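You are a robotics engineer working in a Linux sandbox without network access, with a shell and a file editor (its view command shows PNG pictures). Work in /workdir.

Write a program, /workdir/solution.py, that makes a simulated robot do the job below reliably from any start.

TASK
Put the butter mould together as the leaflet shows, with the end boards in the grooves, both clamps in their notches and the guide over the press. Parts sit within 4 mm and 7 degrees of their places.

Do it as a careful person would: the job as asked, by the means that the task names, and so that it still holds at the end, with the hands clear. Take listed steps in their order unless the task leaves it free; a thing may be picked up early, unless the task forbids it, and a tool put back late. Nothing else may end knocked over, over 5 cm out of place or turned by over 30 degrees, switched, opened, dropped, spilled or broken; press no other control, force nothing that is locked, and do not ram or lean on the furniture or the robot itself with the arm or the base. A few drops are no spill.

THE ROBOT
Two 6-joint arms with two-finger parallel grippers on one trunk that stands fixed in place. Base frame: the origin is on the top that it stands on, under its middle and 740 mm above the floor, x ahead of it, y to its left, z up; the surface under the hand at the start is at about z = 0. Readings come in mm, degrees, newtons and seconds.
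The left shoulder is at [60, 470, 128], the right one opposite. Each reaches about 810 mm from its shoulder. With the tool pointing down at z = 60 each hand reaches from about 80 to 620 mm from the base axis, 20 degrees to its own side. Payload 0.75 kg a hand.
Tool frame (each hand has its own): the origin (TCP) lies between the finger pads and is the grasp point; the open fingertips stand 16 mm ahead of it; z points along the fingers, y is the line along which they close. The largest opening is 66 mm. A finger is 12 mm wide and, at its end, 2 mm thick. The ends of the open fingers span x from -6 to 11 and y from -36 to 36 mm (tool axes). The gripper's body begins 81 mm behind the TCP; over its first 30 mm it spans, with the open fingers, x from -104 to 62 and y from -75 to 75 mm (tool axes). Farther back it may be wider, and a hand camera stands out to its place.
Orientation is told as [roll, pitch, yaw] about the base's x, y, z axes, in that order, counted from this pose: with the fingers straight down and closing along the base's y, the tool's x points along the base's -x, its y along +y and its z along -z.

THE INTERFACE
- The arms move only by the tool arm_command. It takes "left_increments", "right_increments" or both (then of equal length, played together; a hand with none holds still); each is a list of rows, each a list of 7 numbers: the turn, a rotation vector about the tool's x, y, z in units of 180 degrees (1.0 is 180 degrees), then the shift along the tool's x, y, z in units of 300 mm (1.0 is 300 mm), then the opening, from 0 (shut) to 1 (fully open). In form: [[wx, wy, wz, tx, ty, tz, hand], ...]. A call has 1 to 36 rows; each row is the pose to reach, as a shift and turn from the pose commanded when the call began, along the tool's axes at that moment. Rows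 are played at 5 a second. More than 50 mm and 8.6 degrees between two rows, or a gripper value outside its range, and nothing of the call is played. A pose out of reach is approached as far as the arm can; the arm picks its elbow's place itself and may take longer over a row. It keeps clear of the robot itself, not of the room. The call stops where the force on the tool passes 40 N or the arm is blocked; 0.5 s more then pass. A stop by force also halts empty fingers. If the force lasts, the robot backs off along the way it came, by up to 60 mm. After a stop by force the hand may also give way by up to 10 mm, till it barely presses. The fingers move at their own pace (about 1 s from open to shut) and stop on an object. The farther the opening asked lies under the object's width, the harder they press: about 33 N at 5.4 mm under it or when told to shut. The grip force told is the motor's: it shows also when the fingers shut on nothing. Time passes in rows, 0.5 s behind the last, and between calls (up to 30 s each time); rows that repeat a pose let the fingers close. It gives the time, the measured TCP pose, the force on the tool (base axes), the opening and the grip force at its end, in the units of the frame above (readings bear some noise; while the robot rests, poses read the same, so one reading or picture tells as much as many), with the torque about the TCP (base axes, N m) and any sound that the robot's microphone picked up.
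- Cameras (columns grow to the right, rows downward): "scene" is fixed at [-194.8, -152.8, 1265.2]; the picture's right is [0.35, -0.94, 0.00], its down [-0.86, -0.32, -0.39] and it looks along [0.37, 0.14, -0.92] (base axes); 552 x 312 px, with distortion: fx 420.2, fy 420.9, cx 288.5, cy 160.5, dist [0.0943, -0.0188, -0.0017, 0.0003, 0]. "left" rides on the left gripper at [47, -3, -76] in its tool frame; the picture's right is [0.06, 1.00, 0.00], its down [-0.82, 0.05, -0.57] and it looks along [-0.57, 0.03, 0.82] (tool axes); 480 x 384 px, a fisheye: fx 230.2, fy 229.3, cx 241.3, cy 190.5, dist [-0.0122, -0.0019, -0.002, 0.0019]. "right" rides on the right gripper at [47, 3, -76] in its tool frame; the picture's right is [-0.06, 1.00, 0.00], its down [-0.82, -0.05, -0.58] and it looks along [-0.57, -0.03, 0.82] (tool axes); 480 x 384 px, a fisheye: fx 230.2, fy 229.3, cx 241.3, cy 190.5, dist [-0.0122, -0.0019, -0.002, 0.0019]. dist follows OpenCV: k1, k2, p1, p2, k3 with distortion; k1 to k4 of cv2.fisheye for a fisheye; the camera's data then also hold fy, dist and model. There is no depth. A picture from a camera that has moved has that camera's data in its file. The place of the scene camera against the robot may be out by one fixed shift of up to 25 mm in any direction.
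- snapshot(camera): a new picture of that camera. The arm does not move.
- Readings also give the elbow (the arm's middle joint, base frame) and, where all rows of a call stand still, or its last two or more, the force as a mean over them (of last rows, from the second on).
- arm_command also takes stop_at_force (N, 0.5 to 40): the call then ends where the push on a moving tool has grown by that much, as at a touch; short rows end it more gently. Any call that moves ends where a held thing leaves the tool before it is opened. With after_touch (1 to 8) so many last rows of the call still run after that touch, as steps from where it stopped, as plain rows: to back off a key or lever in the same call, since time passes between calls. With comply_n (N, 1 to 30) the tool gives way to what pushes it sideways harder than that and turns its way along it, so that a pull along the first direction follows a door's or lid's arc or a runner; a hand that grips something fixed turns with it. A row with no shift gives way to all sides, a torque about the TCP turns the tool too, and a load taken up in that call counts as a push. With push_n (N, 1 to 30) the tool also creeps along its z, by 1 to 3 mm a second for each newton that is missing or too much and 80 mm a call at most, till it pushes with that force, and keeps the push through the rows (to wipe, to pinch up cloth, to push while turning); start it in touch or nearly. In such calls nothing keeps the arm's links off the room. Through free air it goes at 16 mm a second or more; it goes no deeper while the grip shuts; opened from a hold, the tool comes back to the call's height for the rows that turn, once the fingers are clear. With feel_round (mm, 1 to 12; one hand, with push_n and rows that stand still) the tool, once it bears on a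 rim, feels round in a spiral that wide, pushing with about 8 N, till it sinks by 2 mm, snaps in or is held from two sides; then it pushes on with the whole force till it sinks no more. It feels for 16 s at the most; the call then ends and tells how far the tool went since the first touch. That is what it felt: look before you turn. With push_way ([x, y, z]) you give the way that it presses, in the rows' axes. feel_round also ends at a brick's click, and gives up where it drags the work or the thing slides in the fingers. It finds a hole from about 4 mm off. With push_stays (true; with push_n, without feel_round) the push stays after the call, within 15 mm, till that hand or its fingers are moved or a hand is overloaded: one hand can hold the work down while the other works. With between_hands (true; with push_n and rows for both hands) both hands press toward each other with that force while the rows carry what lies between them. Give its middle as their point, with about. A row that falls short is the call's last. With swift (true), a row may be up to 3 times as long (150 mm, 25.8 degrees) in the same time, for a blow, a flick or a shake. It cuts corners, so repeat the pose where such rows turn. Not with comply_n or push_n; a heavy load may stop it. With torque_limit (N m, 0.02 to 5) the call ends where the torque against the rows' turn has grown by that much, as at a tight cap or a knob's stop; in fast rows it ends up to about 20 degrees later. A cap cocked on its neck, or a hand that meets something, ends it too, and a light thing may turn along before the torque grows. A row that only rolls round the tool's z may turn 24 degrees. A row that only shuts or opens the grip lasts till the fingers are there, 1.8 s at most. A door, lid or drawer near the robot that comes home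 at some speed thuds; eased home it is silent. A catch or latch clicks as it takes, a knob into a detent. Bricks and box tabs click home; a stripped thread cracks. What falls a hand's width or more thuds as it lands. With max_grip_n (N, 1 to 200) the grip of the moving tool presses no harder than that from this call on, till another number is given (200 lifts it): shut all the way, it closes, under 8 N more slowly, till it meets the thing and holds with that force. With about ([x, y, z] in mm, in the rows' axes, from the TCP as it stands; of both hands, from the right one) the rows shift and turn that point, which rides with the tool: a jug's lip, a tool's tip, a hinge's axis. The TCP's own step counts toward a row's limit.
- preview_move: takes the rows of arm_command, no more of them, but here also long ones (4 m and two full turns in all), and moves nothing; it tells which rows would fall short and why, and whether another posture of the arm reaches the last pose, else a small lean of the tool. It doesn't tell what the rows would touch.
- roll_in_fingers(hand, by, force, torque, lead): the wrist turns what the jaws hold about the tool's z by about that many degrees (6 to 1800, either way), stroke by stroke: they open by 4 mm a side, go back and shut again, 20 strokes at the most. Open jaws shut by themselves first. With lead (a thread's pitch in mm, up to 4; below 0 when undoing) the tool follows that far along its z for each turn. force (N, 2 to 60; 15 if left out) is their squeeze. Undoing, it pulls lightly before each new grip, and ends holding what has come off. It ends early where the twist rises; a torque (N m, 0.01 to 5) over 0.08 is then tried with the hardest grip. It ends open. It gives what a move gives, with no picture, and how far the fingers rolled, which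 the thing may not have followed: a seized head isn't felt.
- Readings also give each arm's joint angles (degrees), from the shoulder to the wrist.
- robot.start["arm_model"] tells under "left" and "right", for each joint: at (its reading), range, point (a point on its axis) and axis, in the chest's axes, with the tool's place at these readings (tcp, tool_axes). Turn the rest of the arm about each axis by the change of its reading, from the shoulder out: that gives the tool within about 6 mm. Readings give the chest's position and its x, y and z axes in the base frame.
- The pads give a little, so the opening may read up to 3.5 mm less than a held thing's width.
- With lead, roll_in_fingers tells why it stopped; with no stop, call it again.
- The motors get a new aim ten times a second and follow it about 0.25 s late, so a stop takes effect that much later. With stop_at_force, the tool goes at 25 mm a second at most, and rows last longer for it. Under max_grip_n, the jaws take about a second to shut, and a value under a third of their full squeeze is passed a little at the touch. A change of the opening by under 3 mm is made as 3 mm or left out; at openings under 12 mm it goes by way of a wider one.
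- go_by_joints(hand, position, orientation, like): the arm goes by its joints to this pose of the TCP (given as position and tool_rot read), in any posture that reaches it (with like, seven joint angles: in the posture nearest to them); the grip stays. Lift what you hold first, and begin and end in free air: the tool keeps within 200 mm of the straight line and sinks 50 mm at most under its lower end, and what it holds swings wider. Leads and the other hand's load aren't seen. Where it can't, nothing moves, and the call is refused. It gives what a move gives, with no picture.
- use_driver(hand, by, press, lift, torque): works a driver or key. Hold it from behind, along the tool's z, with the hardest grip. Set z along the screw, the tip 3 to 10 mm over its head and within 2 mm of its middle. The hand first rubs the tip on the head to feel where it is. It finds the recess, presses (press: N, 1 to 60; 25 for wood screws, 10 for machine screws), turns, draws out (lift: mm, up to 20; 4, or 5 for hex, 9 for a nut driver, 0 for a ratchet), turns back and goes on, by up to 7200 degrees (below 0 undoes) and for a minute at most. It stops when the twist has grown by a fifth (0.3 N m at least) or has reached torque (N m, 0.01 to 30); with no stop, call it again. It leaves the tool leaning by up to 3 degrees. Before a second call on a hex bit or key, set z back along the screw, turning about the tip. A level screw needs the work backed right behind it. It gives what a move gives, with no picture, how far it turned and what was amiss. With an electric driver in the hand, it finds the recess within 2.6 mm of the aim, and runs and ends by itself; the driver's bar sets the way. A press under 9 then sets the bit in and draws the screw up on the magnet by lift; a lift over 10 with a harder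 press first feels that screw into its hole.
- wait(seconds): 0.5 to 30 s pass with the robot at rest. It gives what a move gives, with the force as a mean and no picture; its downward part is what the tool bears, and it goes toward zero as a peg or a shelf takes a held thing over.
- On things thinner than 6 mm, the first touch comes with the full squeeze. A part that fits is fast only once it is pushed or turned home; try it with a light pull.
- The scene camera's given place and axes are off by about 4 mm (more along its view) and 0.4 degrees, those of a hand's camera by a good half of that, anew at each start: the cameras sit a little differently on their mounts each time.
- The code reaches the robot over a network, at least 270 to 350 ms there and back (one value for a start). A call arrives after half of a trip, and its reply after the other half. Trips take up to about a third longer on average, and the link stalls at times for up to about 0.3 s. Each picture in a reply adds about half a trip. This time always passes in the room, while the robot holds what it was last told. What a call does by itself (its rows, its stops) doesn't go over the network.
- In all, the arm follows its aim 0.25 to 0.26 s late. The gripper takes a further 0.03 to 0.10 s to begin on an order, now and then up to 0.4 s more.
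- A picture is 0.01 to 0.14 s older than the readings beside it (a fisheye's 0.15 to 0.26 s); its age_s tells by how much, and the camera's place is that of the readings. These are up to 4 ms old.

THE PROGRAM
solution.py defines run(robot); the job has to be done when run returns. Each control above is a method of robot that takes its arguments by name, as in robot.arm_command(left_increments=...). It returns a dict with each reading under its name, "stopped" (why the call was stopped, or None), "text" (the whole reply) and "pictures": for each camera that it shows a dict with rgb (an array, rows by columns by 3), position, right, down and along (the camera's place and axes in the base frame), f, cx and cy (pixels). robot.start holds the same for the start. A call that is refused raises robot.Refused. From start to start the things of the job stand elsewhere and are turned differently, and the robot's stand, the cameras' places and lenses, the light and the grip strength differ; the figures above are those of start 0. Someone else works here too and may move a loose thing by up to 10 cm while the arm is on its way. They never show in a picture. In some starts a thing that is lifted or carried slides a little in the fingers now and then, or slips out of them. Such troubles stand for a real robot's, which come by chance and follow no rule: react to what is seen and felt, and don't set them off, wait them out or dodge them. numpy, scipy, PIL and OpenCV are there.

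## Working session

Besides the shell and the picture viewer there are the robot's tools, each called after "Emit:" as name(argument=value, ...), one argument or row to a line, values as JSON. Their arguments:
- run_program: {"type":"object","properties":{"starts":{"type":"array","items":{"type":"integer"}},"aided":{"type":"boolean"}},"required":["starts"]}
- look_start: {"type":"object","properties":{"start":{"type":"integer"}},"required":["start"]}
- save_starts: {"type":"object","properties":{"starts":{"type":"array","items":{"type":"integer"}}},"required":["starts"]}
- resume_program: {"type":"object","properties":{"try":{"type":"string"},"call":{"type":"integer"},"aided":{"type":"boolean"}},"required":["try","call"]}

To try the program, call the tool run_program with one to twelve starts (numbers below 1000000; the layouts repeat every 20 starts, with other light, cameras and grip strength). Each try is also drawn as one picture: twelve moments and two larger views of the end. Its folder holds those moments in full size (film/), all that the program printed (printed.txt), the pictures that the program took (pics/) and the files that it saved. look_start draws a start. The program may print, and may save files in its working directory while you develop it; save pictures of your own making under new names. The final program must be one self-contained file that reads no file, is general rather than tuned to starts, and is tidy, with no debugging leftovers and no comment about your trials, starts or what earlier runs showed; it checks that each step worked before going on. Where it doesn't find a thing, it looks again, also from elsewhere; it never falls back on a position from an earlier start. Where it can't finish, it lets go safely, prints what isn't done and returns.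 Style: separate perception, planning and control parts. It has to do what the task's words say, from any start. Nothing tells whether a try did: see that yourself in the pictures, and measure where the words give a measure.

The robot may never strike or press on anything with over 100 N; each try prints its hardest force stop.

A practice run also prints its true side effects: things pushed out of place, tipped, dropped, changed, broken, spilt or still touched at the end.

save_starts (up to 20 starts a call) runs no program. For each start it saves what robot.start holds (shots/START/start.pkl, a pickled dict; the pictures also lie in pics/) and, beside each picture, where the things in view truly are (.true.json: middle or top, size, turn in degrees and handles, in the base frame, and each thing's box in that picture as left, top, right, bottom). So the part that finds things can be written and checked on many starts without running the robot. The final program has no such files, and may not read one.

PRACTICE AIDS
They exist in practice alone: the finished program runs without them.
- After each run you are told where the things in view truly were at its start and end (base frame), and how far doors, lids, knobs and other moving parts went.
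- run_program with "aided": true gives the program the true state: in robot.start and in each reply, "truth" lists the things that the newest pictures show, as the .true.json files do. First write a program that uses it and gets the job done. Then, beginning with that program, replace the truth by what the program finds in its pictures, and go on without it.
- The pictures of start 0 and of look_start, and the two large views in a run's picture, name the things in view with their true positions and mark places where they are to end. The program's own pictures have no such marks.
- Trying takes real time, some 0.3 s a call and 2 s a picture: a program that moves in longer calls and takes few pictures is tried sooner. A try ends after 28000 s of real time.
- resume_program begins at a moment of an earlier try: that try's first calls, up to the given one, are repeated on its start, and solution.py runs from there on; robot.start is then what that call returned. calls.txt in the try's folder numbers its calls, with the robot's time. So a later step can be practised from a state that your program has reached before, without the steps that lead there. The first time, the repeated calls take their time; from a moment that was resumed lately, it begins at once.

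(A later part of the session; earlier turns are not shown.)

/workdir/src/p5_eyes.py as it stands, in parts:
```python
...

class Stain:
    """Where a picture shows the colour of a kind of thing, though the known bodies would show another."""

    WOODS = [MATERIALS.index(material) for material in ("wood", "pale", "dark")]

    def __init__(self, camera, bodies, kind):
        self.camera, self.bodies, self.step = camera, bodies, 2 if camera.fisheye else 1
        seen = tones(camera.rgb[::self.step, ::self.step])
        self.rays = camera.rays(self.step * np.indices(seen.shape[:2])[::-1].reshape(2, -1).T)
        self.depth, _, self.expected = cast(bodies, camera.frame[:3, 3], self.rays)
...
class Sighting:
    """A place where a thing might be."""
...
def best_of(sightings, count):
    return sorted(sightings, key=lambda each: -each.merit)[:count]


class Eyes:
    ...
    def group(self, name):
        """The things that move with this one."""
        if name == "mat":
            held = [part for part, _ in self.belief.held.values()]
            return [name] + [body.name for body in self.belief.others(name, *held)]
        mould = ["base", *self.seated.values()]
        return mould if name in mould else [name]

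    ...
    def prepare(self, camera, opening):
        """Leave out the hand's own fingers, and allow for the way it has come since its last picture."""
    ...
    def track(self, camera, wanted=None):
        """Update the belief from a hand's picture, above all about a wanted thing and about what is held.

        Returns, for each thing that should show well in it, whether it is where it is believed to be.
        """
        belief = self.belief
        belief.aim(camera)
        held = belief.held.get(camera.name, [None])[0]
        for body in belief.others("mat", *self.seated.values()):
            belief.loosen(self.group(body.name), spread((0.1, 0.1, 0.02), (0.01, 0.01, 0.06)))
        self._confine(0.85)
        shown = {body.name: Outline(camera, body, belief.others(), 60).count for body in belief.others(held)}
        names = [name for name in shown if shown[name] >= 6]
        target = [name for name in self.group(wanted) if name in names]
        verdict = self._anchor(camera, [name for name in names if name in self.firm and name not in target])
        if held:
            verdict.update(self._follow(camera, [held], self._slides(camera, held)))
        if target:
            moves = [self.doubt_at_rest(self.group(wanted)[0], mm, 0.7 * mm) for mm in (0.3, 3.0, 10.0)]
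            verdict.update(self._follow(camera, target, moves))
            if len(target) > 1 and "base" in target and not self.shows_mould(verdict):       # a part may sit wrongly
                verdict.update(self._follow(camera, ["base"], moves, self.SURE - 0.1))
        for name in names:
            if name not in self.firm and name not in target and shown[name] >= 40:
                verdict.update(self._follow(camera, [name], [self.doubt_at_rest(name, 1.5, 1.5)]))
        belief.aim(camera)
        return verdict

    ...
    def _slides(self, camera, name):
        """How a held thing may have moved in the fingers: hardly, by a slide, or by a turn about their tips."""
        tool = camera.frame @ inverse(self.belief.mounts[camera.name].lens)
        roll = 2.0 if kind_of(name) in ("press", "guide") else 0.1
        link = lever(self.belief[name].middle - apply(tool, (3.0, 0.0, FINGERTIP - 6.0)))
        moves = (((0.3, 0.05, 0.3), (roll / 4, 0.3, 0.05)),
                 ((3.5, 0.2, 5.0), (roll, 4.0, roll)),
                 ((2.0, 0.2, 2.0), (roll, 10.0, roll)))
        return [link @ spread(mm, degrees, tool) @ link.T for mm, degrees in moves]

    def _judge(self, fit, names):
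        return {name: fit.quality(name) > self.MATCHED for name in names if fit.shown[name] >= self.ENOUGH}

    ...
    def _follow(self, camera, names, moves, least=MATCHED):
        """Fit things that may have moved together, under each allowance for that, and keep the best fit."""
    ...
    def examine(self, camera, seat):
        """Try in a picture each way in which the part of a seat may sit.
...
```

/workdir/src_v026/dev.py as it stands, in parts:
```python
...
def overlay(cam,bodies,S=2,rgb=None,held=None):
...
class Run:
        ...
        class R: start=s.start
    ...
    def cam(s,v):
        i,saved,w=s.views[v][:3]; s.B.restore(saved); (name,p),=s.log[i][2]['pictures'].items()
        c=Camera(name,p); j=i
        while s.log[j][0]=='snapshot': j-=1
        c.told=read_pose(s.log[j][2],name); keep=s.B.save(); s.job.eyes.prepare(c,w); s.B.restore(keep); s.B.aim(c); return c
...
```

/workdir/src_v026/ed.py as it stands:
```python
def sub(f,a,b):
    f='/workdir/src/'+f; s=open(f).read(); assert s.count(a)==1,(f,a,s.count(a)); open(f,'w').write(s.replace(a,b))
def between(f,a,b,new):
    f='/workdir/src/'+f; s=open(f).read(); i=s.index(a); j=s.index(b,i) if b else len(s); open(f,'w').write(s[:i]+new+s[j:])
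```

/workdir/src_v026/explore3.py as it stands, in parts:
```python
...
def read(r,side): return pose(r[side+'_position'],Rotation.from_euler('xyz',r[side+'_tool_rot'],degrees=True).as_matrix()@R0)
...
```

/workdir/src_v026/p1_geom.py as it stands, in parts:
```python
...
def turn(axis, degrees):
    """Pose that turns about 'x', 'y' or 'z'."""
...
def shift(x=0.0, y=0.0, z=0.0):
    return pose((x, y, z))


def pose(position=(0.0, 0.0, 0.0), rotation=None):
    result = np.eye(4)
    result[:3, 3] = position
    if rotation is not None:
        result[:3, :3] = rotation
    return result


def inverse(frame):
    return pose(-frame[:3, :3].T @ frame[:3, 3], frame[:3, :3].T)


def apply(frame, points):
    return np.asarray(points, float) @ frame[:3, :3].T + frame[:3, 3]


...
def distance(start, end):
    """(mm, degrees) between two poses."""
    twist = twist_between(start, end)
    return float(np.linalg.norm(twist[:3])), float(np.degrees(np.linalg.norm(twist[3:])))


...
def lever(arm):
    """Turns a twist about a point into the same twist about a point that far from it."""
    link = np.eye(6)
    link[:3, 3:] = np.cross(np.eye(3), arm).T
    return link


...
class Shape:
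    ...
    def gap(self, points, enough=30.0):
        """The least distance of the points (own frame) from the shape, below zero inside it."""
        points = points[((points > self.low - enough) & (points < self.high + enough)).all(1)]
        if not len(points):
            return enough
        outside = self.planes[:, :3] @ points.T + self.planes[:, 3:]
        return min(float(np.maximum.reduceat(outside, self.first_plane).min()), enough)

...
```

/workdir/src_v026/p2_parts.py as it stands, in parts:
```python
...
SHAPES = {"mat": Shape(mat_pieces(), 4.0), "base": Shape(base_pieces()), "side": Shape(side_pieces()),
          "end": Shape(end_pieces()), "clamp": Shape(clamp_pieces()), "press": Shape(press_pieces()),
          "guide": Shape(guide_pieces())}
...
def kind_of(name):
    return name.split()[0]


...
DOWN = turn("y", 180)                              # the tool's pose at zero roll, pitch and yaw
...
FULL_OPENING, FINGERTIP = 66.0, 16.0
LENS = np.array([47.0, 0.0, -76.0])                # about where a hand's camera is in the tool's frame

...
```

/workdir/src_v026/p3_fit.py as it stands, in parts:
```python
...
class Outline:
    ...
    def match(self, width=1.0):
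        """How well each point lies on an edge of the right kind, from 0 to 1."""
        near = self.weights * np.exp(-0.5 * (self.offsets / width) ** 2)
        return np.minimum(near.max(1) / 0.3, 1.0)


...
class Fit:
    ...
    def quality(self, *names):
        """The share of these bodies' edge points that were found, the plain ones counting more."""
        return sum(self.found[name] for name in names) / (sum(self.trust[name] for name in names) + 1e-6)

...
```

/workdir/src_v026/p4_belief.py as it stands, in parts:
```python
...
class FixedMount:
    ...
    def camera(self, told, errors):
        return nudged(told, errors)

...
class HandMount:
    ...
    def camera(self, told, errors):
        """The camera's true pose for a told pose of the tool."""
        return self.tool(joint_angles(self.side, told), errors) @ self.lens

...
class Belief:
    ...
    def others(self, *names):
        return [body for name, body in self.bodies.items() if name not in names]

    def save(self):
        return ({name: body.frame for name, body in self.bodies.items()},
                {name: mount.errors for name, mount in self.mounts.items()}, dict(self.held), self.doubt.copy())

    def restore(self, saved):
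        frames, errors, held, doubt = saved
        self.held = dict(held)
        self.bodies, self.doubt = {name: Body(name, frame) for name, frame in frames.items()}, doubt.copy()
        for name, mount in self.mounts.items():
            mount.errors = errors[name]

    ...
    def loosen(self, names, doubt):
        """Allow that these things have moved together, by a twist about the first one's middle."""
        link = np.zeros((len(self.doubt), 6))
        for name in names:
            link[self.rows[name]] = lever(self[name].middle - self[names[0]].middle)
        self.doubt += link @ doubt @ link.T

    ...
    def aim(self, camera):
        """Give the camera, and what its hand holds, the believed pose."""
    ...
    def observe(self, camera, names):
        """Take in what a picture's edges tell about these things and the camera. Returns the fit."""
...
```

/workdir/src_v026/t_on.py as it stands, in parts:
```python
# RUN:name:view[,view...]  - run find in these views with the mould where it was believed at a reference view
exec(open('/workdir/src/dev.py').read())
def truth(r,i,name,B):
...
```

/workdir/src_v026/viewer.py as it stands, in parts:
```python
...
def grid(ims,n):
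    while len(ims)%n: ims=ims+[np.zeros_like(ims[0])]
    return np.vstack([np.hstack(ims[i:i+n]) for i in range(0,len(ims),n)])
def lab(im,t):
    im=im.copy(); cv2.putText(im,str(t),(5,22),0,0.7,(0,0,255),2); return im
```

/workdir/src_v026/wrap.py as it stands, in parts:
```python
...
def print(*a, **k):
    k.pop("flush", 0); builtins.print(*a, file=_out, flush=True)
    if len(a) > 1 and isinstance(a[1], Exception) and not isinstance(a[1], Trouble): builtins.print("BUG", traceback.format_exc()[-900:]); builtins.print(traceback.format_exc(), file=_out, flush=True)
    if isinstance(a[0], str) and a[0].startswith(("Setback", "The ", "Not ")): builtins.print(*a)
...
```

View /workdir/view/a.png

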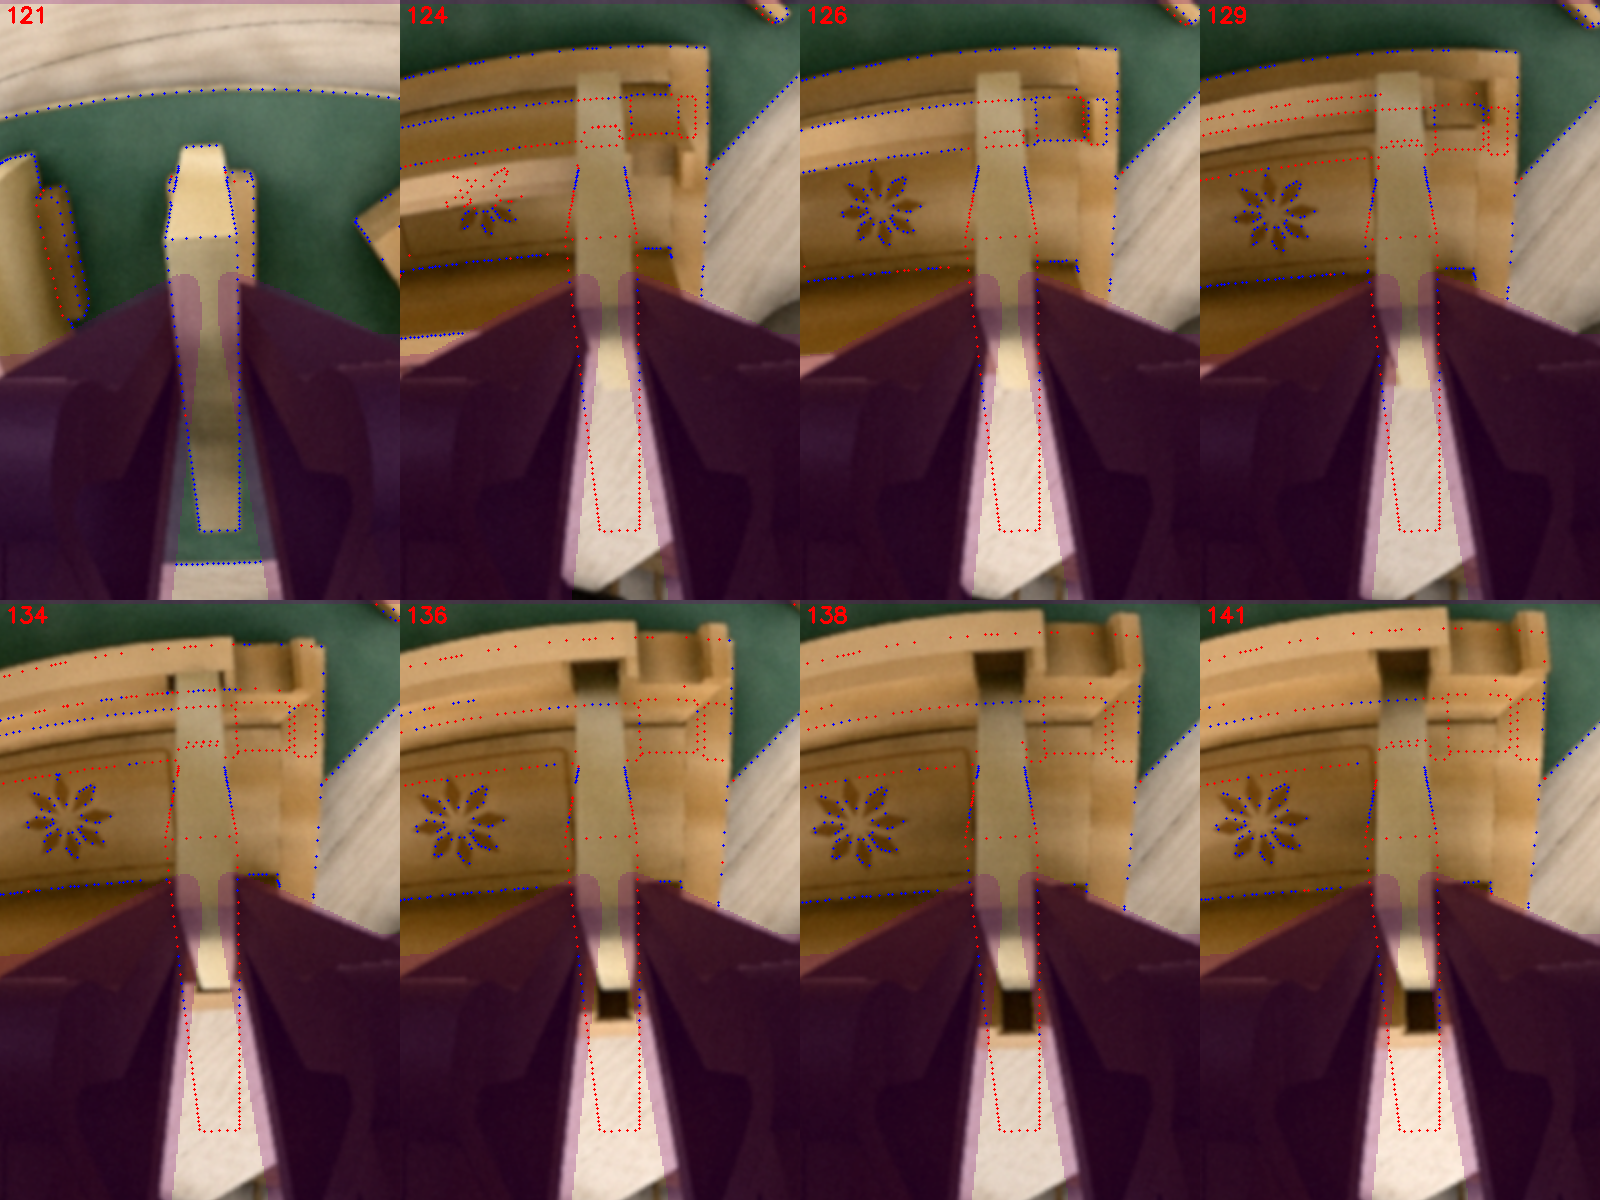

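```bash
cd /workdir; export OMP_NUM_THREADS=1; python3 - <<'EOF'
exec(open('src/ed.py').read())
sub('p5_eyes.py','''            verdict.update(self._follow(camera, [held], self._slides(camera, held)))
''','''            verdict.update(self._follow(camera, [held], self._slides(camera, held)))
            if not verdict.get(held, True):
                verdict[held] = self._find_in_hand(camera, held)
''')
sub('p5_eyes.py','''        link = lever(self.belief[name].middle - apply(tool, (3.0, 0.0, FINGERTIP - 6.0)))
''','''        link = lever(self.belief[name].middle - apply(tool, PAD))
''')
sub('p5_eyes.py','''    def _judge(self, fit, names):
''','''    def _find_in_hand(self, camera, name):
        """Try all the ways in which a held thing may have slid and swung; adopt one that fits far better."""
        belief, saved = self.belief, self.belief.save()
        lens = belief.mounts[camera.name].lens

        def attempt(carried):
            belief.held[camera.name] = (name, inverse(lens) @ carried)
            belief.aim(camera)
            belief.loosen([name], self._slides(camera, name)[1])
            fit = belief.observe(camera, [name])
            sighting = Sighting(fit.merit, fit.quality(name), 1.0, lens @ belief.held[camera.name][1], belief.save())
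            belief.restore(saved)
            belief.aim(camera)
            return sighting

        before = attempt(lens @ belief.held[camera.name][1])
        sightings = [attempt(carried) for carried in ways_to_hang(SHAPES[kind_of(name)], before.frame)]
        for count in (5, 2):
            sightings += [attempt(each.frame) for each in best_of(sightings, count)]
        for best in best_of(sightings, 1):
            if best.share > max(self.MATCHED, before.share + 0.15) and best.merit > before.merit + 3 * self.SURPRISE:
                belief.restore(best.belief)
                self.match[name] = best.share
                return True
        return False

    def _judge(self, fit, names):
''')
sub('p5_eyes.py','''class Stain:
''','''def ways_to_hang(shape, carried):
    """Poses in the tool's frame of a held part that has slid down or along between the fingers and swung there."""
    slid = [shift(x, 0, z) @ carried for x in range(-30, 31, 15) for z in (0, 12, 24)]
    return [pose(PAD) @ turn("y", angle) @ pose(-PAD) @ frame for frame in slid for angle in range(-60, 61, 15)
            if shape.gap(apply(inverse(frame), PAD[None])) < 5.0]


class Stain:
''')
sub('p2_parts.py','''LENS = np''','''PAD = np.array([3.0, 0.0, 10.0])                   # where the fingers press on what they hold, in the tool's frame
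LENS = np''')
EOF
python3 src/t_swing.py | tail -8
```

```text
121 [] q 0.97 base 0.00 [-8.2  0.1 51.1] [-0.2 -6.2  0.2] 0.3s
124 ['side 2'] q 0.89 base 0.61 [-25.6   0.3  69.7] [ -1.1 -42.8   0.3] 3.5s
126 [] q 0.97 base 0.86 [-25.6   0.2  69.6] [ -1.1 -43.    0.2] 0.6s
129 ['base', 'side 1'] q 0.98 base 0.60 [-25.7   0.2  69.7] [ -1. -43.   0.] 1.1s
134 ['side 2', 'side 1'] q 0.90 base 0.78 [-25.4   0.2  69.7] [ -0.9 -43.1  -0.1] 1.5s
136 ['base', 'side 2', 'side 1'] q 0.87 base 0.65 [-25.2   0.2  69.7] [ -0.9 -43.1  -0.1] 1.6s
138 ['base', 'side 2', 'side 1'] q 0.87 base 0.63 [-25.2   0.2  69.6] [ -1.  -43.1  -0.1] 1.5s
141 ['base', 'side 2', 'side 1'] q 0.88 base 0.63 [-25.2   0.2  69.4] [ -1.2 -43.2   0.1] 1.6s
```

View /workdir/view/a.png

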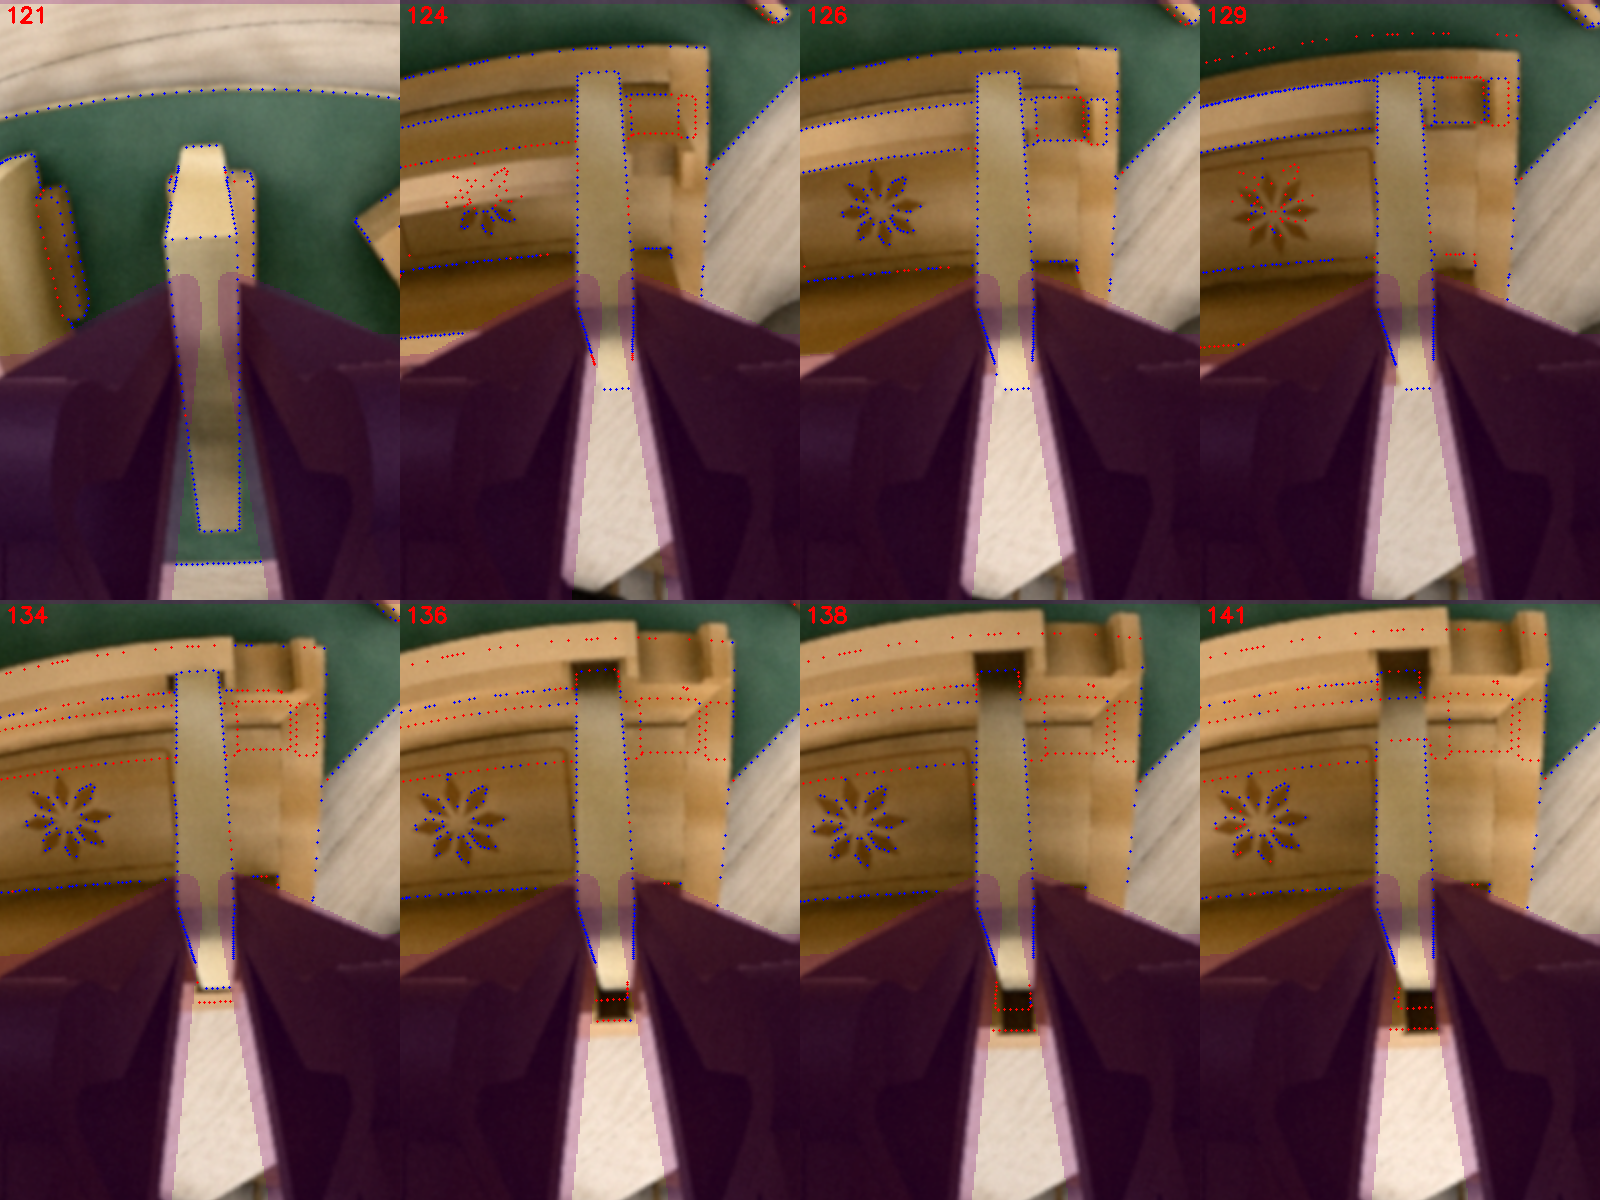

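```bash
cd /workdir; export OMP_NUM_THREADS=1; cat > src/t_heldlog.py <<'EOF'
exec(open('src/dev.py').read())
import re
np.set_printoptions(precision=1)
part=int(sys.argv[1]); runs=[f.split('/')[1] for f in sorted(glob.glob('runs/0[12][0-9]_*/trace.txt')) if int(f.split('/')[1][:3])>=19][part::2]
def hold(B,s):
    g=inverse(B.mounts[s].lens@B.held[s][1]); return g[:3,3],Rotation.from_matrix((g@inverse(DOWN))[:3,:3]).as_euler('xyz',degrees=True)
for run in runs:
    todo=[]; ctx=''
    for line in open(f'runs/{run}/trace.txt'):
        if line.startswith('== ') or line.startswith('   -- '): ctx=' '.join(line.split()[1:2])+(' False' if 'False' in line else '')
        m=re.match(r'  #\d+ v(\d+) .*?\] ([A-Z12 ]*) ?(\|.*)?\|([a-z 12]+) <([\d.]+)>[^|]* hold',line)
        if m:
            bad=m.group(2).split(); n=m.group(4)
            if n.upper().replace(' ','') in bad or ('|base' in line and kind_of(n) in('end','clamp') and any(b.startswith('SIDE') for b in bad)): todo.append((int(m.group(1)),n,bad,ctx))
    if not todo: continue
    try: R=Run(run)
    except Exception as e: print(run,'no log',e); continue
    for v,n,bad,ctx in todo[:14]:
        i,_,w,pre=R.views[v]; c=R.cam(v); R.B.restore(pre[0]); R.E.firm=set(pre[1]); R.E.seated=dict(pre[2]); R.E.last_told=dict(pre[4]); R.E.prepare(c,w)
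        h0=R.B.mounts[c.name].lens@R.B.held[c.name][1]; t=time.process_time(); ver=R.E.track(c,pre[3]); h1=R.B.mounts[c.name].lens@R.B.held[c.name][1]
        out=f'{run} v{v} [{ctx}] {n} q{R.E.match[n]:.2f} moved {np.array(distance(h0,h1))} {time.process_time()-t:.0f}s'
        if pre[3]=='base' and kind_of(n) in('end','clamp'):
            for seat,name in R.E.seated.items():
                if kind_of(seat)=='side' and not ver.get(name,True):
                    r=R.E.examine(c,seat)
                    if r: out+=f' | {seat} share {r[1]:.2f} way {r[0].argmax()} margin {r[0].max()-r[0][0]:.0f}'
        print(out,flush=True)
EOF
(timeout 550 python3 src/t_heldlog.py 0 > /tmp/h0.txt 2>&1 &) ; timeout 550 python3 src/t_heldlog.py 1 > /tmp/h1.txt 2>&1; sleep 5; cat /tmp/h0.txt /tmp/h1.txt | sort | cut -c1-170 | head -150
```

```text
019_start100 v64 [pass_gate] clamp 1 q0.67 moved [0.  0.1] 1s | side +y share 0.57 way 6 margin 1
019_start100 v65 [sink] clamp 1 q0.77 moved [0.2 0.1] 1s
019_start101 v70 [pass_gate] clamp 2 q0.93 moved [1.5 2.9] 1s | side -y share 0.75 way 6 margin 7 | side +y share 0.63 way 3 margin 3
019_start102 v26 [take] end 1 q0.87 moved [0.2 0.1] 1s
019_start102 v27 [take] end 1 q0.88 moved [0.1 0.1] 1s | side +y share 0.69 way 6 margin 4
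019_start102 v28 [sink] end 1 q0.84 moved [0.2 0.2] 1s | side +y share 0.63 way 6 margin 3
019_start102 v29 [pass_gate] end 1 q0.88 moved [0.1 0.1] 1s | side +y share 0.57 way 0 margin 0
019_start102 v30 [pass_gate] end 1 q0.85 moved [0.1 0. ] 1s | side +y share 0.78 way 6 margin 2
019_start102 v31 [pass_gate] end 1 q0.86 moved [0. 0.] 1s
019_start103 v56 [sink] clamp 1 q0.79 moved [0.1 0.1] 1s | side -y share 0.72 way 6 margin 3 | side +y share 0.75 way 0 margin 0
019_start103 v70 [sink] clamp 2 q0.86 moved [0.3 0.4] 1s | side +y share 0.68 way 0 margin 0
019_start104 v34 [pass_gate] end 1 q0.96 moved [0.8 0.5] 1s | side +y share 0.80 way 3 margin 21
019_start107 v62 [take] clamp 2 q0.94 moved [0.2 0.2] 1s | side +y share 0.78 way 3 margin 2
019_start107 v64 [take] clamp 2 q0.96 moved [0. 0.] 1s | side +y share 0.74 way 1 margin 3
019_start107 v66 [pass_gate] clamp 2 q0.96 moved [0.1 0.1] 1s | side +y share 0.73 way 1 margin 1
019_start107 v67 [pass_gate] clamp 2 q0.96 moved [0.  0.1] 1s | side +y share 0.76 way 2 margin 2
019_start109 v56 [take] clamp 2 q0.96 moved [0.5 0.2] 1s | side -y share 0.44 way 6 margin 1
019_start109 v61 [pass_gate] clamp 2 q0.86 moved [0.2 0.3] 1s | side -y share 0.60 way 6 margin 2
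019_start110 v27 [pass_gate] end 1 q0.86 moved [0.1 0.1] 1s | side +y share 0.72 way 0 margin 0
019_start110 v52 [pass_gate] clamp 1 q0.88 moved [0.1 0.1] 1s | side +y share 0.65 way 3 margin 0
019_start110 v53 [pass_gate] clamp 1 q0.90 moved [0. 0.] 1s | side +y share 0.85 way 1 margin 4
019_start110 v54 [pass_gate] clamp 1 q0.89 moved [0.1 0.1] 1s | side +y share 0.62 way 2 margin 0
019_start110 v55 [sink] clamp 1 q0.91 moved [0. 0.] 1s | side +y share 0.67 way 0 margin 0
019_start111 v66 [take] clamp 2 q0.95 moved [0.1 0. ] 1s | side +y share 0.53 way 6 margin 0
019_start111 v67 [take] clamp 2 q0.92 moved [0. 0.] 1s | side +y share 0.61 way 6 margin 1
019_start111 v68 [take] clamp 2 q0.92 moved [0. 0.] 1s | side +y share 0.66 way 6 margin 1
019_start111 v70 [pass_gate] clamp 2 q0.89 moved [0.3 0.2] 1s | side +y share 0.71 way 6 margin 1
019_start111 v71 [pass_gate] clamp 2 q0.89 moved [0.1 0.1] 1s | side +y share 0.53 way 6 margin 0
020_start112 v118 [sink] clamp 1 q0.84 moved [0.2 0.4] 1s | side +y share 0.63 way 0 margin 0 | side -y share 0.73 way 3 margin 4
020_start112 v38 [hand_over] side 2 q0.53 moved [0. 0.] 4s
020_start112 v40 [hand_over] side 2 q0.48 moved [0. 0.] 3s
020_start112 v63 [pass_gate] end 2 q0.90 moved [0.1 0.1] 1s | side +y share 0.70 way 0 margin 0
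020_start113 v76 [take] clamp 1 q0.90 moved [0.1 0. ] 1s | side -y share 0.65 way 5 margin 2
020_start113 v90 [pass_gate] clamp 2 q0.96 moved [0.6 0.4] 1s | side +y share 0.71 way 0 margin 0
020_start113 v93 [sink] clamp 2 q0.92 moved [0.2 0.2] 1s | side +y share 0.71 way 2 margin 3
020_start114 v70 [sink] end 1 q0.54 moved [0. 0.] 7s
020_start115 v76 [pass_gate] clamp 2 q0.75 moved [0.2 0.2] 1s | side +y share 0.65 way 6 margin 1
020_start116 v75 [take] clamp 2 q0.51 moved [0. 0.] 6s
020_start119 v103 [sink False] end 2 q0.85 moved [0.2 0.2] 1s | side +y share 0.81 way 6 margin 20
020_start119 v132 [sink False] end 2 q0.92 moved [1.4 2.5] 1s
020_start119 v135 [sink False] end 2 q0.85 moved [0.1 0.2] 1s | side +y share 0.78 way 6 margin 22
020_start119 v164 [sink False] end 2 q0.87 moved [0.1 0.3] 1s | side +y share 0.79 way 6 margin 33
020_start119 v170 [sink False] end 2 q0.85 moved [0.6 0.4] 1s | side +y share 0.80 way 6 margin 32
020_start119 v22 [hand_over] side 2 q0.54 moved [0. 0.] 3s
020_start119 v24 [hand_over] side 2 q0.52 moved [0. 0.] 4s
020_start119 v27 [hand_over] side 2 q0.51 moved [0. 0.] 10s
020_start119 v46 [sink] end 2 q0.81 moved [7.3 9.6] 1s | side +y share 0.97 way 6 margin 30
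020_start119 v86 [sink] end 2 q0.64 moved [5.6 4.5] 1s | side +y share 0.85 way 6 margin 14
020_start119 v92 [sink False] end 2 q0.85 moved [0.5 0.8] 1s | side +y share 0.75 way 6 margin 18
020_start119 v95 [sink False] end 2 q0.84 moved [0.1 0. ] 1s | side +y share 0.77 way 6 margin 16
020_start120 v76 [pass_gate] clamp 2 q0.75 moved [0.1 0.2] 1s | side -y share 0.52 way 6 margin 3
020_start120 v77 [pass_gate] clamp 2 q0.74 moved [0. 0.] 1s | side -y share 0.53 way 6 margin 2
020_start121 v87 [sink] clamp 2 q0.86 moved [0.1 0. ] 1s | side +y share 0.77 way 1 margin 6
020_start121 v90 [sink] clamp 2 q0.81 moved [0.5 0.3] 1s | side -y share 0.55 way 6 margin 1 | side +y share 0.73 way 1 margin 0
020_start123 v28 [hand_over] side 2 q0.51 moved [0. 0.] 2s
020_start123 v30 [hand_over] side 2 q0.50 moved [0. 0.] 3s
020_start123 v68 [pass_gate] end 2 q0.88 moved [0.1 0.1] 1s | side -y share 0.56 way 5 margin 1
021_start132 v56 [pass_gate] clamp 1 q0.90 moved [0.2 0.2] 1s | side -y share 0.67 way 6 margin 1
021_start132 v57 [sink] clamp 1 q0.86 moved [0.2 0. ] 1s | side -y share 0.77 way 6 margin 3 | side +y share 0.77 way 0 margin 0
021_start132 v88 [hand_over] guide q0.53 moved [0. 0.] 6s
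021_start132 v90 [hand_over] guide q0.52 moved [0. 0.] 7s
021_start132 v95 [hand_over] guide q0.55 moved [0. 0.] 8s
021_start133 v55 [sink] clamp 1 q0.88 moved [0.2 0.1] 1s | side -y share 0.81 way 6 margin 3 | side +y share 0.74 way 6 margin 2
021_start135 v60 [sink] clamp 2 q0.79 moved [0.2 0.3] 1s | side +y share 0.52 way 3 margin 2
021_start139 v49 [pass_gate] end 2 q0.91 moved [0.1 0. ] 1s | side +y share 0.64 way 0 margin 0
021_start139 v74 [pass_gate] clamp 2 q0.92 moved [0.1 0.1] 1s | side +y share 0.70 way 0 margin 0
021_start139 v75 [sink] clamp 2 q0.88 moved [0.1 0.1] 1s | side +y share 0.74 way 0 margin 0
021_start140 v36 [pass_gate] end 1 q0.92 moved [0.1 0. ] 1s | side -y share 0.96 way 0 margin 0
021_start140 v37 [pass_gate] end 1 q0.94 moved [0.3 0. ] 1s | side -y share 0.91 way 6 margin 1
021_start140 v66 [sink] clamp 2 q0.78 moved [0.1 0. ] 1s | side -y share 0.63 way 6 margin 1
021_start140 v67 [pass_gate] clamp 2 q0.80 moved [0.1 0.1] 1s | side -y share 0.65 way 6 margin 1
021_start140 v68 [pass_gate] clamp 2 q0.81 moved [0. 0.] 1s | side -y share 0.52 way 6 margin 1
021_start141 v21 [take] end 1 q0.56 moved [0.5 0.3] 1s | side +y share 0.58 way 1 margin 3
021_start141 v22 [take] end 1 q0.56 moved [0.3 0.2] 2s | side +y share 0.59 way 6 margin 1
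021_start141 v23 [sink] end 1 q0.48 moved [0. 0.] 8s | side +y share 0.51 way 6 margin 2
021_start141 v24 [pass_gate] end 1 q0.65 moved [0.3 0.5] 2s | side +y share 0.56 way 6 margin 1
021_start141 v25 [pass_gate] end 1 q0.62 moved [0.4 0.1] 2s | side +y share 0.58 way 2 margin 3
021_start141 v26 [pass_gate] end 1 q0.72 moved [0.4 0.2] 1s | side +y share 0.61 way 2 margin 2
021_start141 v35 [take] end 2 q0.67 moved [0.4 0.3] 2s | side +y share 0.57 way 0 margin 0
021_start141 v36 [take] end 2 q0.68 moved [0.3 0.2] 2s | side +y share 0.58 way 0 margin 0
021_start141 v37 [sink] end 2 q0.66 moved [0.5 0.3] 2s | side +y share 0.52 way 0 margin 0
021_start141 v40 [pass_gate] end 2 q0.82 moved [0.5 0.4] 1s
021_start141 v51 [pass_gate] clamp 1 q0.95 moved [0.2 0.1] 1s | side +y share 0.49 way 3 margin 2
021_start142 v187 [take] clamp 2 q0.98 moved [0.2 0.2] 1s | side +y share 0.68 way 2 margin 5
021_start142 v188 [take] clamp 2 q0.97 moved [0. 0.] 1s | side +y share 0.69 way 0 margin 0
021_start142 v189 [sink] clamp 2 q0.95 moved [0. 0.] 1s | side +y share 0.74 way 1 margin 13
021_start142 v193 [sink] clamp 2 q0.89 moved [0.1 0.2] 1s | side +y share 0.70 way 1 margin 3
021_start142 v68 [sink] clamp 2 q0.86 moved [0.8 0.6] 1s | side +y share 0.71 way 0 margin 0
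021_start143 v63 [sink] clamp 2 q0.80 moved [0.1 0.1] 1s | side -y share 0.68 way 6 margin 2
023_start124 v34 [sink] end 1 q0.89 moved [0. 0.] 1s
023_start124 v35 [pass_gate] end 1 q0.86 moved [0. 0.] 1s | side -y share 0.76 way 0 margin 0
023_start124 v36 [pass_gate] end 1 q0.85 moved [0.1 0. ] 1s | side -y share 0.82 way 0 margin 0
023_start124 v37 [pass_gate] end 1 q0.89 moved [0.3 0.2] 1s | side -y share 0.79 way 6 margin 1
023_start124 v71 [pass_gate] clamp 2 q0.57 moved [0.8 1. ] 1s | side -y share 0.48 way 6 margin 1
023_start124 v72 [pass_gate] clamp 2 q0.59 moved [0.1 0.2] 1s | side -y share 0.46 way 6 margin 1
023_start124 v83 [pass_gate] press q0.72 moved [46.6 26.6] 3s
023_start124 v85 [pass_gate] press q0.52 moved [0. 0.] 3s
023_start127 v42 [pass_gate] end 2 q0.84 moved [0.1 0.1] 1s
023_start132 v93 [sink] clamp 1 q0.84 moved [0.3 0.1] 1s | side +y share 0.79 way 0 margin 0
023_start133 v43 [pass_gate] end 2 q0.92 moved [0.1 0.1] 1s | side -y share 0.80 way 6 margin 1
023_start133 v67 [pass_gate] clamp 2 q0.87 moved [0.4 0.1] 1s | side +y share 0.86 way 1 margin 7
024_start122 v24 [take] end 1 q0.83 moved [0.1 0.2] 1s | side +y share 0.75 way 0 margin 0
024_start122 v25 [take] end 1 q0.84 moved [0.1 0. ] 1s | side +y share 0.65 way 0 margin 0
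024_start122 v26 [sink] end 1 q0.85 moved [0.2 0.1] 1s | side +y share 0.63 way 0 margin 0
024_start122 v27 [pass_gate] end 1 q0.87 moved [0. 0.] 1s | side +y share 0.64 way 0 margin 0
024_start122 v28 [pass_gate] end 1 q0.86 moved [0. 0.] 1s | side +y share 0.79 way 6 margin 2
024_start122 v74 [take] clamp 2 q0.84 moved [0.4 0.5] 1s | side +y share 0.69 way 6 margin 10
024_start122 v75 [take] clamp 2 q0.82 moved [0.1 0.1] 1s | side +y share 0.57 way 0 margin 0
024_start122 v76 [sink] clamp 2 q0.82 moved [0.2 0.2] 1s | side +y share 0.54 way 0 margin 0
024_start122 v77 [pass_gate] clamp 2 q0.81 moved [0.  0.1] 1s | side +y share 0.63 way 0 margin 0
024_start122 v79 [pass_gate] clamp 2 q0.80 moved [0.1 0.1] 1s | side +y share 0.59 way 0 margin 0
024_start122 v80 [sink] clamp 2 q0.82 moved [3.8 0.4] 1s | side +y share 0.70 way 1 margin 1
024_start124 v28 [pass_gate] end 1 q0.89 moved [0. 0.] 1s
024_start124 v29 [pass_gate] end 1 q0.87 moved [0.1 0. ] 1s
024_start124 v30 [pass_gate] end 1 q0.86 moved [0.1 0. ] 1s | side -y share 0.68 way 0 margin 0
024_start124 v41 [pass_gate] end 2 q0.85 moved [0.1 0. ] 1s | side -y share 0.58 way 6 margin 2
024_start125 v114 [sink False] clamp 1 q0.76 moved [ 6.1 10.8] 1s | side +y share 0.74 way 6 margin 7
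024_start125 v88 [take] clamp 1 q0.73 moved [33.9  4.8] 5s
024_start125 v91 [take] clamp 1 q0.72 moved [26.7  2.2] 5s
024_start125 v93 [pass_gate] clamp 1 q0.56 moved [1.2 3.6] 1s | side -y share 0.67 way 6 margin 12
024_start125 v94 [pass_gate] clamp 1 q0.50 moved [0. 0.] 5s | side -y share 0.70 way 6 margin 3
024_start125 v95 [pass_gate] clamp 1 q0.60 moved [ 7.3 16.6] 1s | side -y share 0.65 way 2 margin 2
024_start125 v96 [sink False] clamp 1 q0.40 moved [0. 0.] 4s | side -y share 0.83 way 1 margin 3
024_start128 v36 [take] end 1 q0.93 moved [0.3 0.1] 1s | side +y share 0.68 way 5 margin 28
024_start128 v37 [take] end 1 q0.93 moved [0.  0.1] 1s | side +y share 0.62 way 5 margin 12
024_start128 v38 [sink] end 1 q0.91 moved [0.2 0.1] 1s | side +y share 0.47 way 6 margin 7
024_start128 v39 [pass_gate] end 1 q0.85 moved [0.1 0.1] 1s | side +y share 0.55 way 5 margin 6
024_start128 v40 [pass_gate] end 1 q0.84 moved [0.1 0.1] 1s | side +y share 0.59 way 5 margin 4
024_start128 v41 [pass_gate] end 1 q0.83 moved [0.2 0.1] 1s | side +y share 0.76 way 5 margin 4
024_start129 v58 [take] clamp 2 q0.50 moved [0. 0.] 4s
024_start129 v63 [sink] clamp 2 q0.54 moved [0. 0.] 4s
024_start131 v38 [pass_gate] end 1 q0.93 moved [0.2 0.1] 1s | side -y share 0.96 way 6 margin 1
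024_start136 v129 [take] clamp 2 q0.95 moved [0.1 0.1] 1s | side -y share 0.60 way 0 margin 0
024_start136 v133 [sink] clamp 2 q0.90 moved [0.1 0.2] 1s | side +y share 0.77 way 1 margin 3
024_start138 v43 [take] end 2 q0.89 moved [0.1 0.1] 1s | side +y share 0.52 way 5 margin 7
024_start138 v44 [take] end 2 q0.96 moved [0.3 0.1] 1s | side +y share 0.47 way 5 margin 9
024_start138 v45 [take] end 2 q0.92 moved [0.1 0.1] 1s | side +y share 0.47 way 6 margin 18
024_start138 v46 [sink] end 2 q0.93 moved [0.  0.1] 1s | side +y share 0.45 way 5 margin 10
024_start138 v47 [pass_gate] end 2 q0.93 moved [0. 0.] 1s | side +y share 0.91 way 5 margin 26
024_start138 v48 [pass_gate] end 2 q0.93 moved [0.3 0.2] 1s | side +y share 0.91 way 5 margin 25
024_start138 v49 [pass_gate] end 2 q0.88 moved [0. 0.] 1s | side +y share 0.93 way 5 margin 31
024_start138 v50 [pass_gate] end 2 q0.92 moved [0.2 0.2] 1s | side +y share 0.93 way 5 margin 27
```

```bash
cd /workdir; export OMP_NUM_THREADS=1; cat > src/t_heldshow.py <<'EOF'
exec(open('src/dev.py').read())
ims=[]
for run,v in (('023_start124',83),('024_start125',88),('024_start125',91)):
    R=Run(run); i,_,w,pre=R.views[v]; c=R.cam(v); n=R.B.held[c.name][0]
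    ims.append(lab(overlay(c,R.B.others(),2,held=n)[:620,200:760],f'{run} {v} old'))
    R.B.restore(pre[0]); R.E.firm=set(pre[1]); R.E.seated=dict(pre[2]); R.E.last_told=dict(pre[4]); R.E.prepare(c,w); R.E.track(c,pre[3])
    ims.append(lab(overlay(c,R.B.others(),2,held=n)[:620,200:760],'new'))
cv2.imwrite('view/a.png',grid([ims[k] for k in (0,2,4,1,3,5)],3))
EOF
python3 src/t_heldshow.py; grep -E "v7[89] |v8[0-9] |^==|^Set|--" runs/023_start124/trace.txt | sed -n '/v78 /,/v89 /p' | cut -c1-190
```

```text
  #280 v78 t670 l 1.4s d[-0.2 -1.  -0. ]   |base <0.83> [-0.4  0.   0.2] 0.1/0 |press <0.71> [ 0.2 -0.3  0.1] 0.5/1 hold [  1.    0.1 104.6] [  0.3  -0.2 179.9]
  #282 v79 t674 l 2.1s d[ 0.1 -0.  -0.1] SIDE2  |base <0.78> [-0.6  0.2  0.1] 0.1/0 |press <0.70> [-0.2  0.4  0.3] 0.5/1 hold [  0.9   0.2 104.7] [  0.3  -0.  179.9]
  #284 v80 t678 l 2.4s d[-0.2  0.2  0.2] SIDE2 CLAMP2  |base <0.77> [-0.5  0.3 -0. ] 0.1/0 |press <0.76> [-0.1  0.3 -0. ] 0.4/1 hold [  1.4   0.2 104.9] [  0.3  -0.4 179.9]
   -- line_up (65.0,)  None off [-0.2  0.  75. ] ends [-0.2 -0.  74.8] [-0.2  0.1 75.2]
   -- sink (60.0,)  True off [ 0.7  0.3 58.8] ends [ 0.7  0.3 58.7] [ 0.7  0.3 58.8]
  #290 v81 t691 l 1.1s d[ 0.2 -0.  -0.1] BASE  |base <0.82> [-0.4  0.8 -0.1] 0.1/0 |press <0.69> [ 0.8 -0.2 -0.2] 0.2/1 hold [  1.4   0.2 104.7] [  0.4  -0.4 179.9]
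   -- pass_gate (65.0,) [0. 0.] True off [ 0.6  0.7 58.9] ends [ 0.6  0.7 58.9] [ 0.6  0.6 58.9]
  #292 v82 t694 l 1.2s d[-0.1 -0.2 -0.2]   |base <0.82> [-0.4  0.5 -0.1] 0.1/0 |press <0.61> [ 0.3  0.2 -0.8] 0.3/1 hold [  1.3   0.1 104.9] [  0.3  -0.2 179.9]
  #294 v83 t698 l 1.3s d[-0.   0.1 -0.3] PRESS  |base <0.82> [-0.6  0.5 -0.1] 0.1/0 |press <0.55> [ 0.1  0.4 -1. ] 0.4/1 hold [  1.3   0.1 104.9] [  0.3  -0.2 179.9]
  #296 v84 t702 l 0.9s d[-0.1 -0.   0.2]   |base <0.82> [-0.5  0.4 -0.1] 0.1/0 |press <0.55> [-1.7  0.4  0.3] 2.2/1 hold [  1.   -0.1 103.7] [ -0.   -2.2 179.9]
  #298 v85 t706 l 1.1s d[-0.4  0.3 -0. ] PRESS  |base <0.82> [-0.8  0.4 -0.1] 0.1/0 |press <0.53> [-2.1  0.2  0.6] 0.3/2 hold [  1.   -0.1 103.7] [ -0.   -2.2 179.9]
   -- sink (3.5,)  True off [0.8 0.4 2.6] ends [0.8 0.5 2.6] [0.8 0.4 2.5]
   -- descend (2.5,)  True off [0.8 0.4 2.6] ends [0.8 0.5 2.6] [0.8 0.4 2.5]
  #304 v86 t716 l 1.5s d[ 0.3 -0.2  0.4] PRESS  |base <0.84> [-0.5  0.4 -0.3] 0.1/0
  #306 v87 t722 l 1.6s d[ 0.2  0.1 -0.2]   |base <0.88> [ 0.   0.2 -0.3] 0.2/0
== fit_part ['guide']
  #308 v88 t732 l 1.2s d[ 0.2 -0.2 -0.1] SIDE1 END2  |guide <0.81> [ 0.4 -1.3 -0.9] 1.3/0
== take ['guide']
  #310 v89 t735 l 0.5s d[ 0.1 -0.1 -0.1]   |guide <0.82> [ 0.4 -1.4 -0.8] 1.3/0
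```

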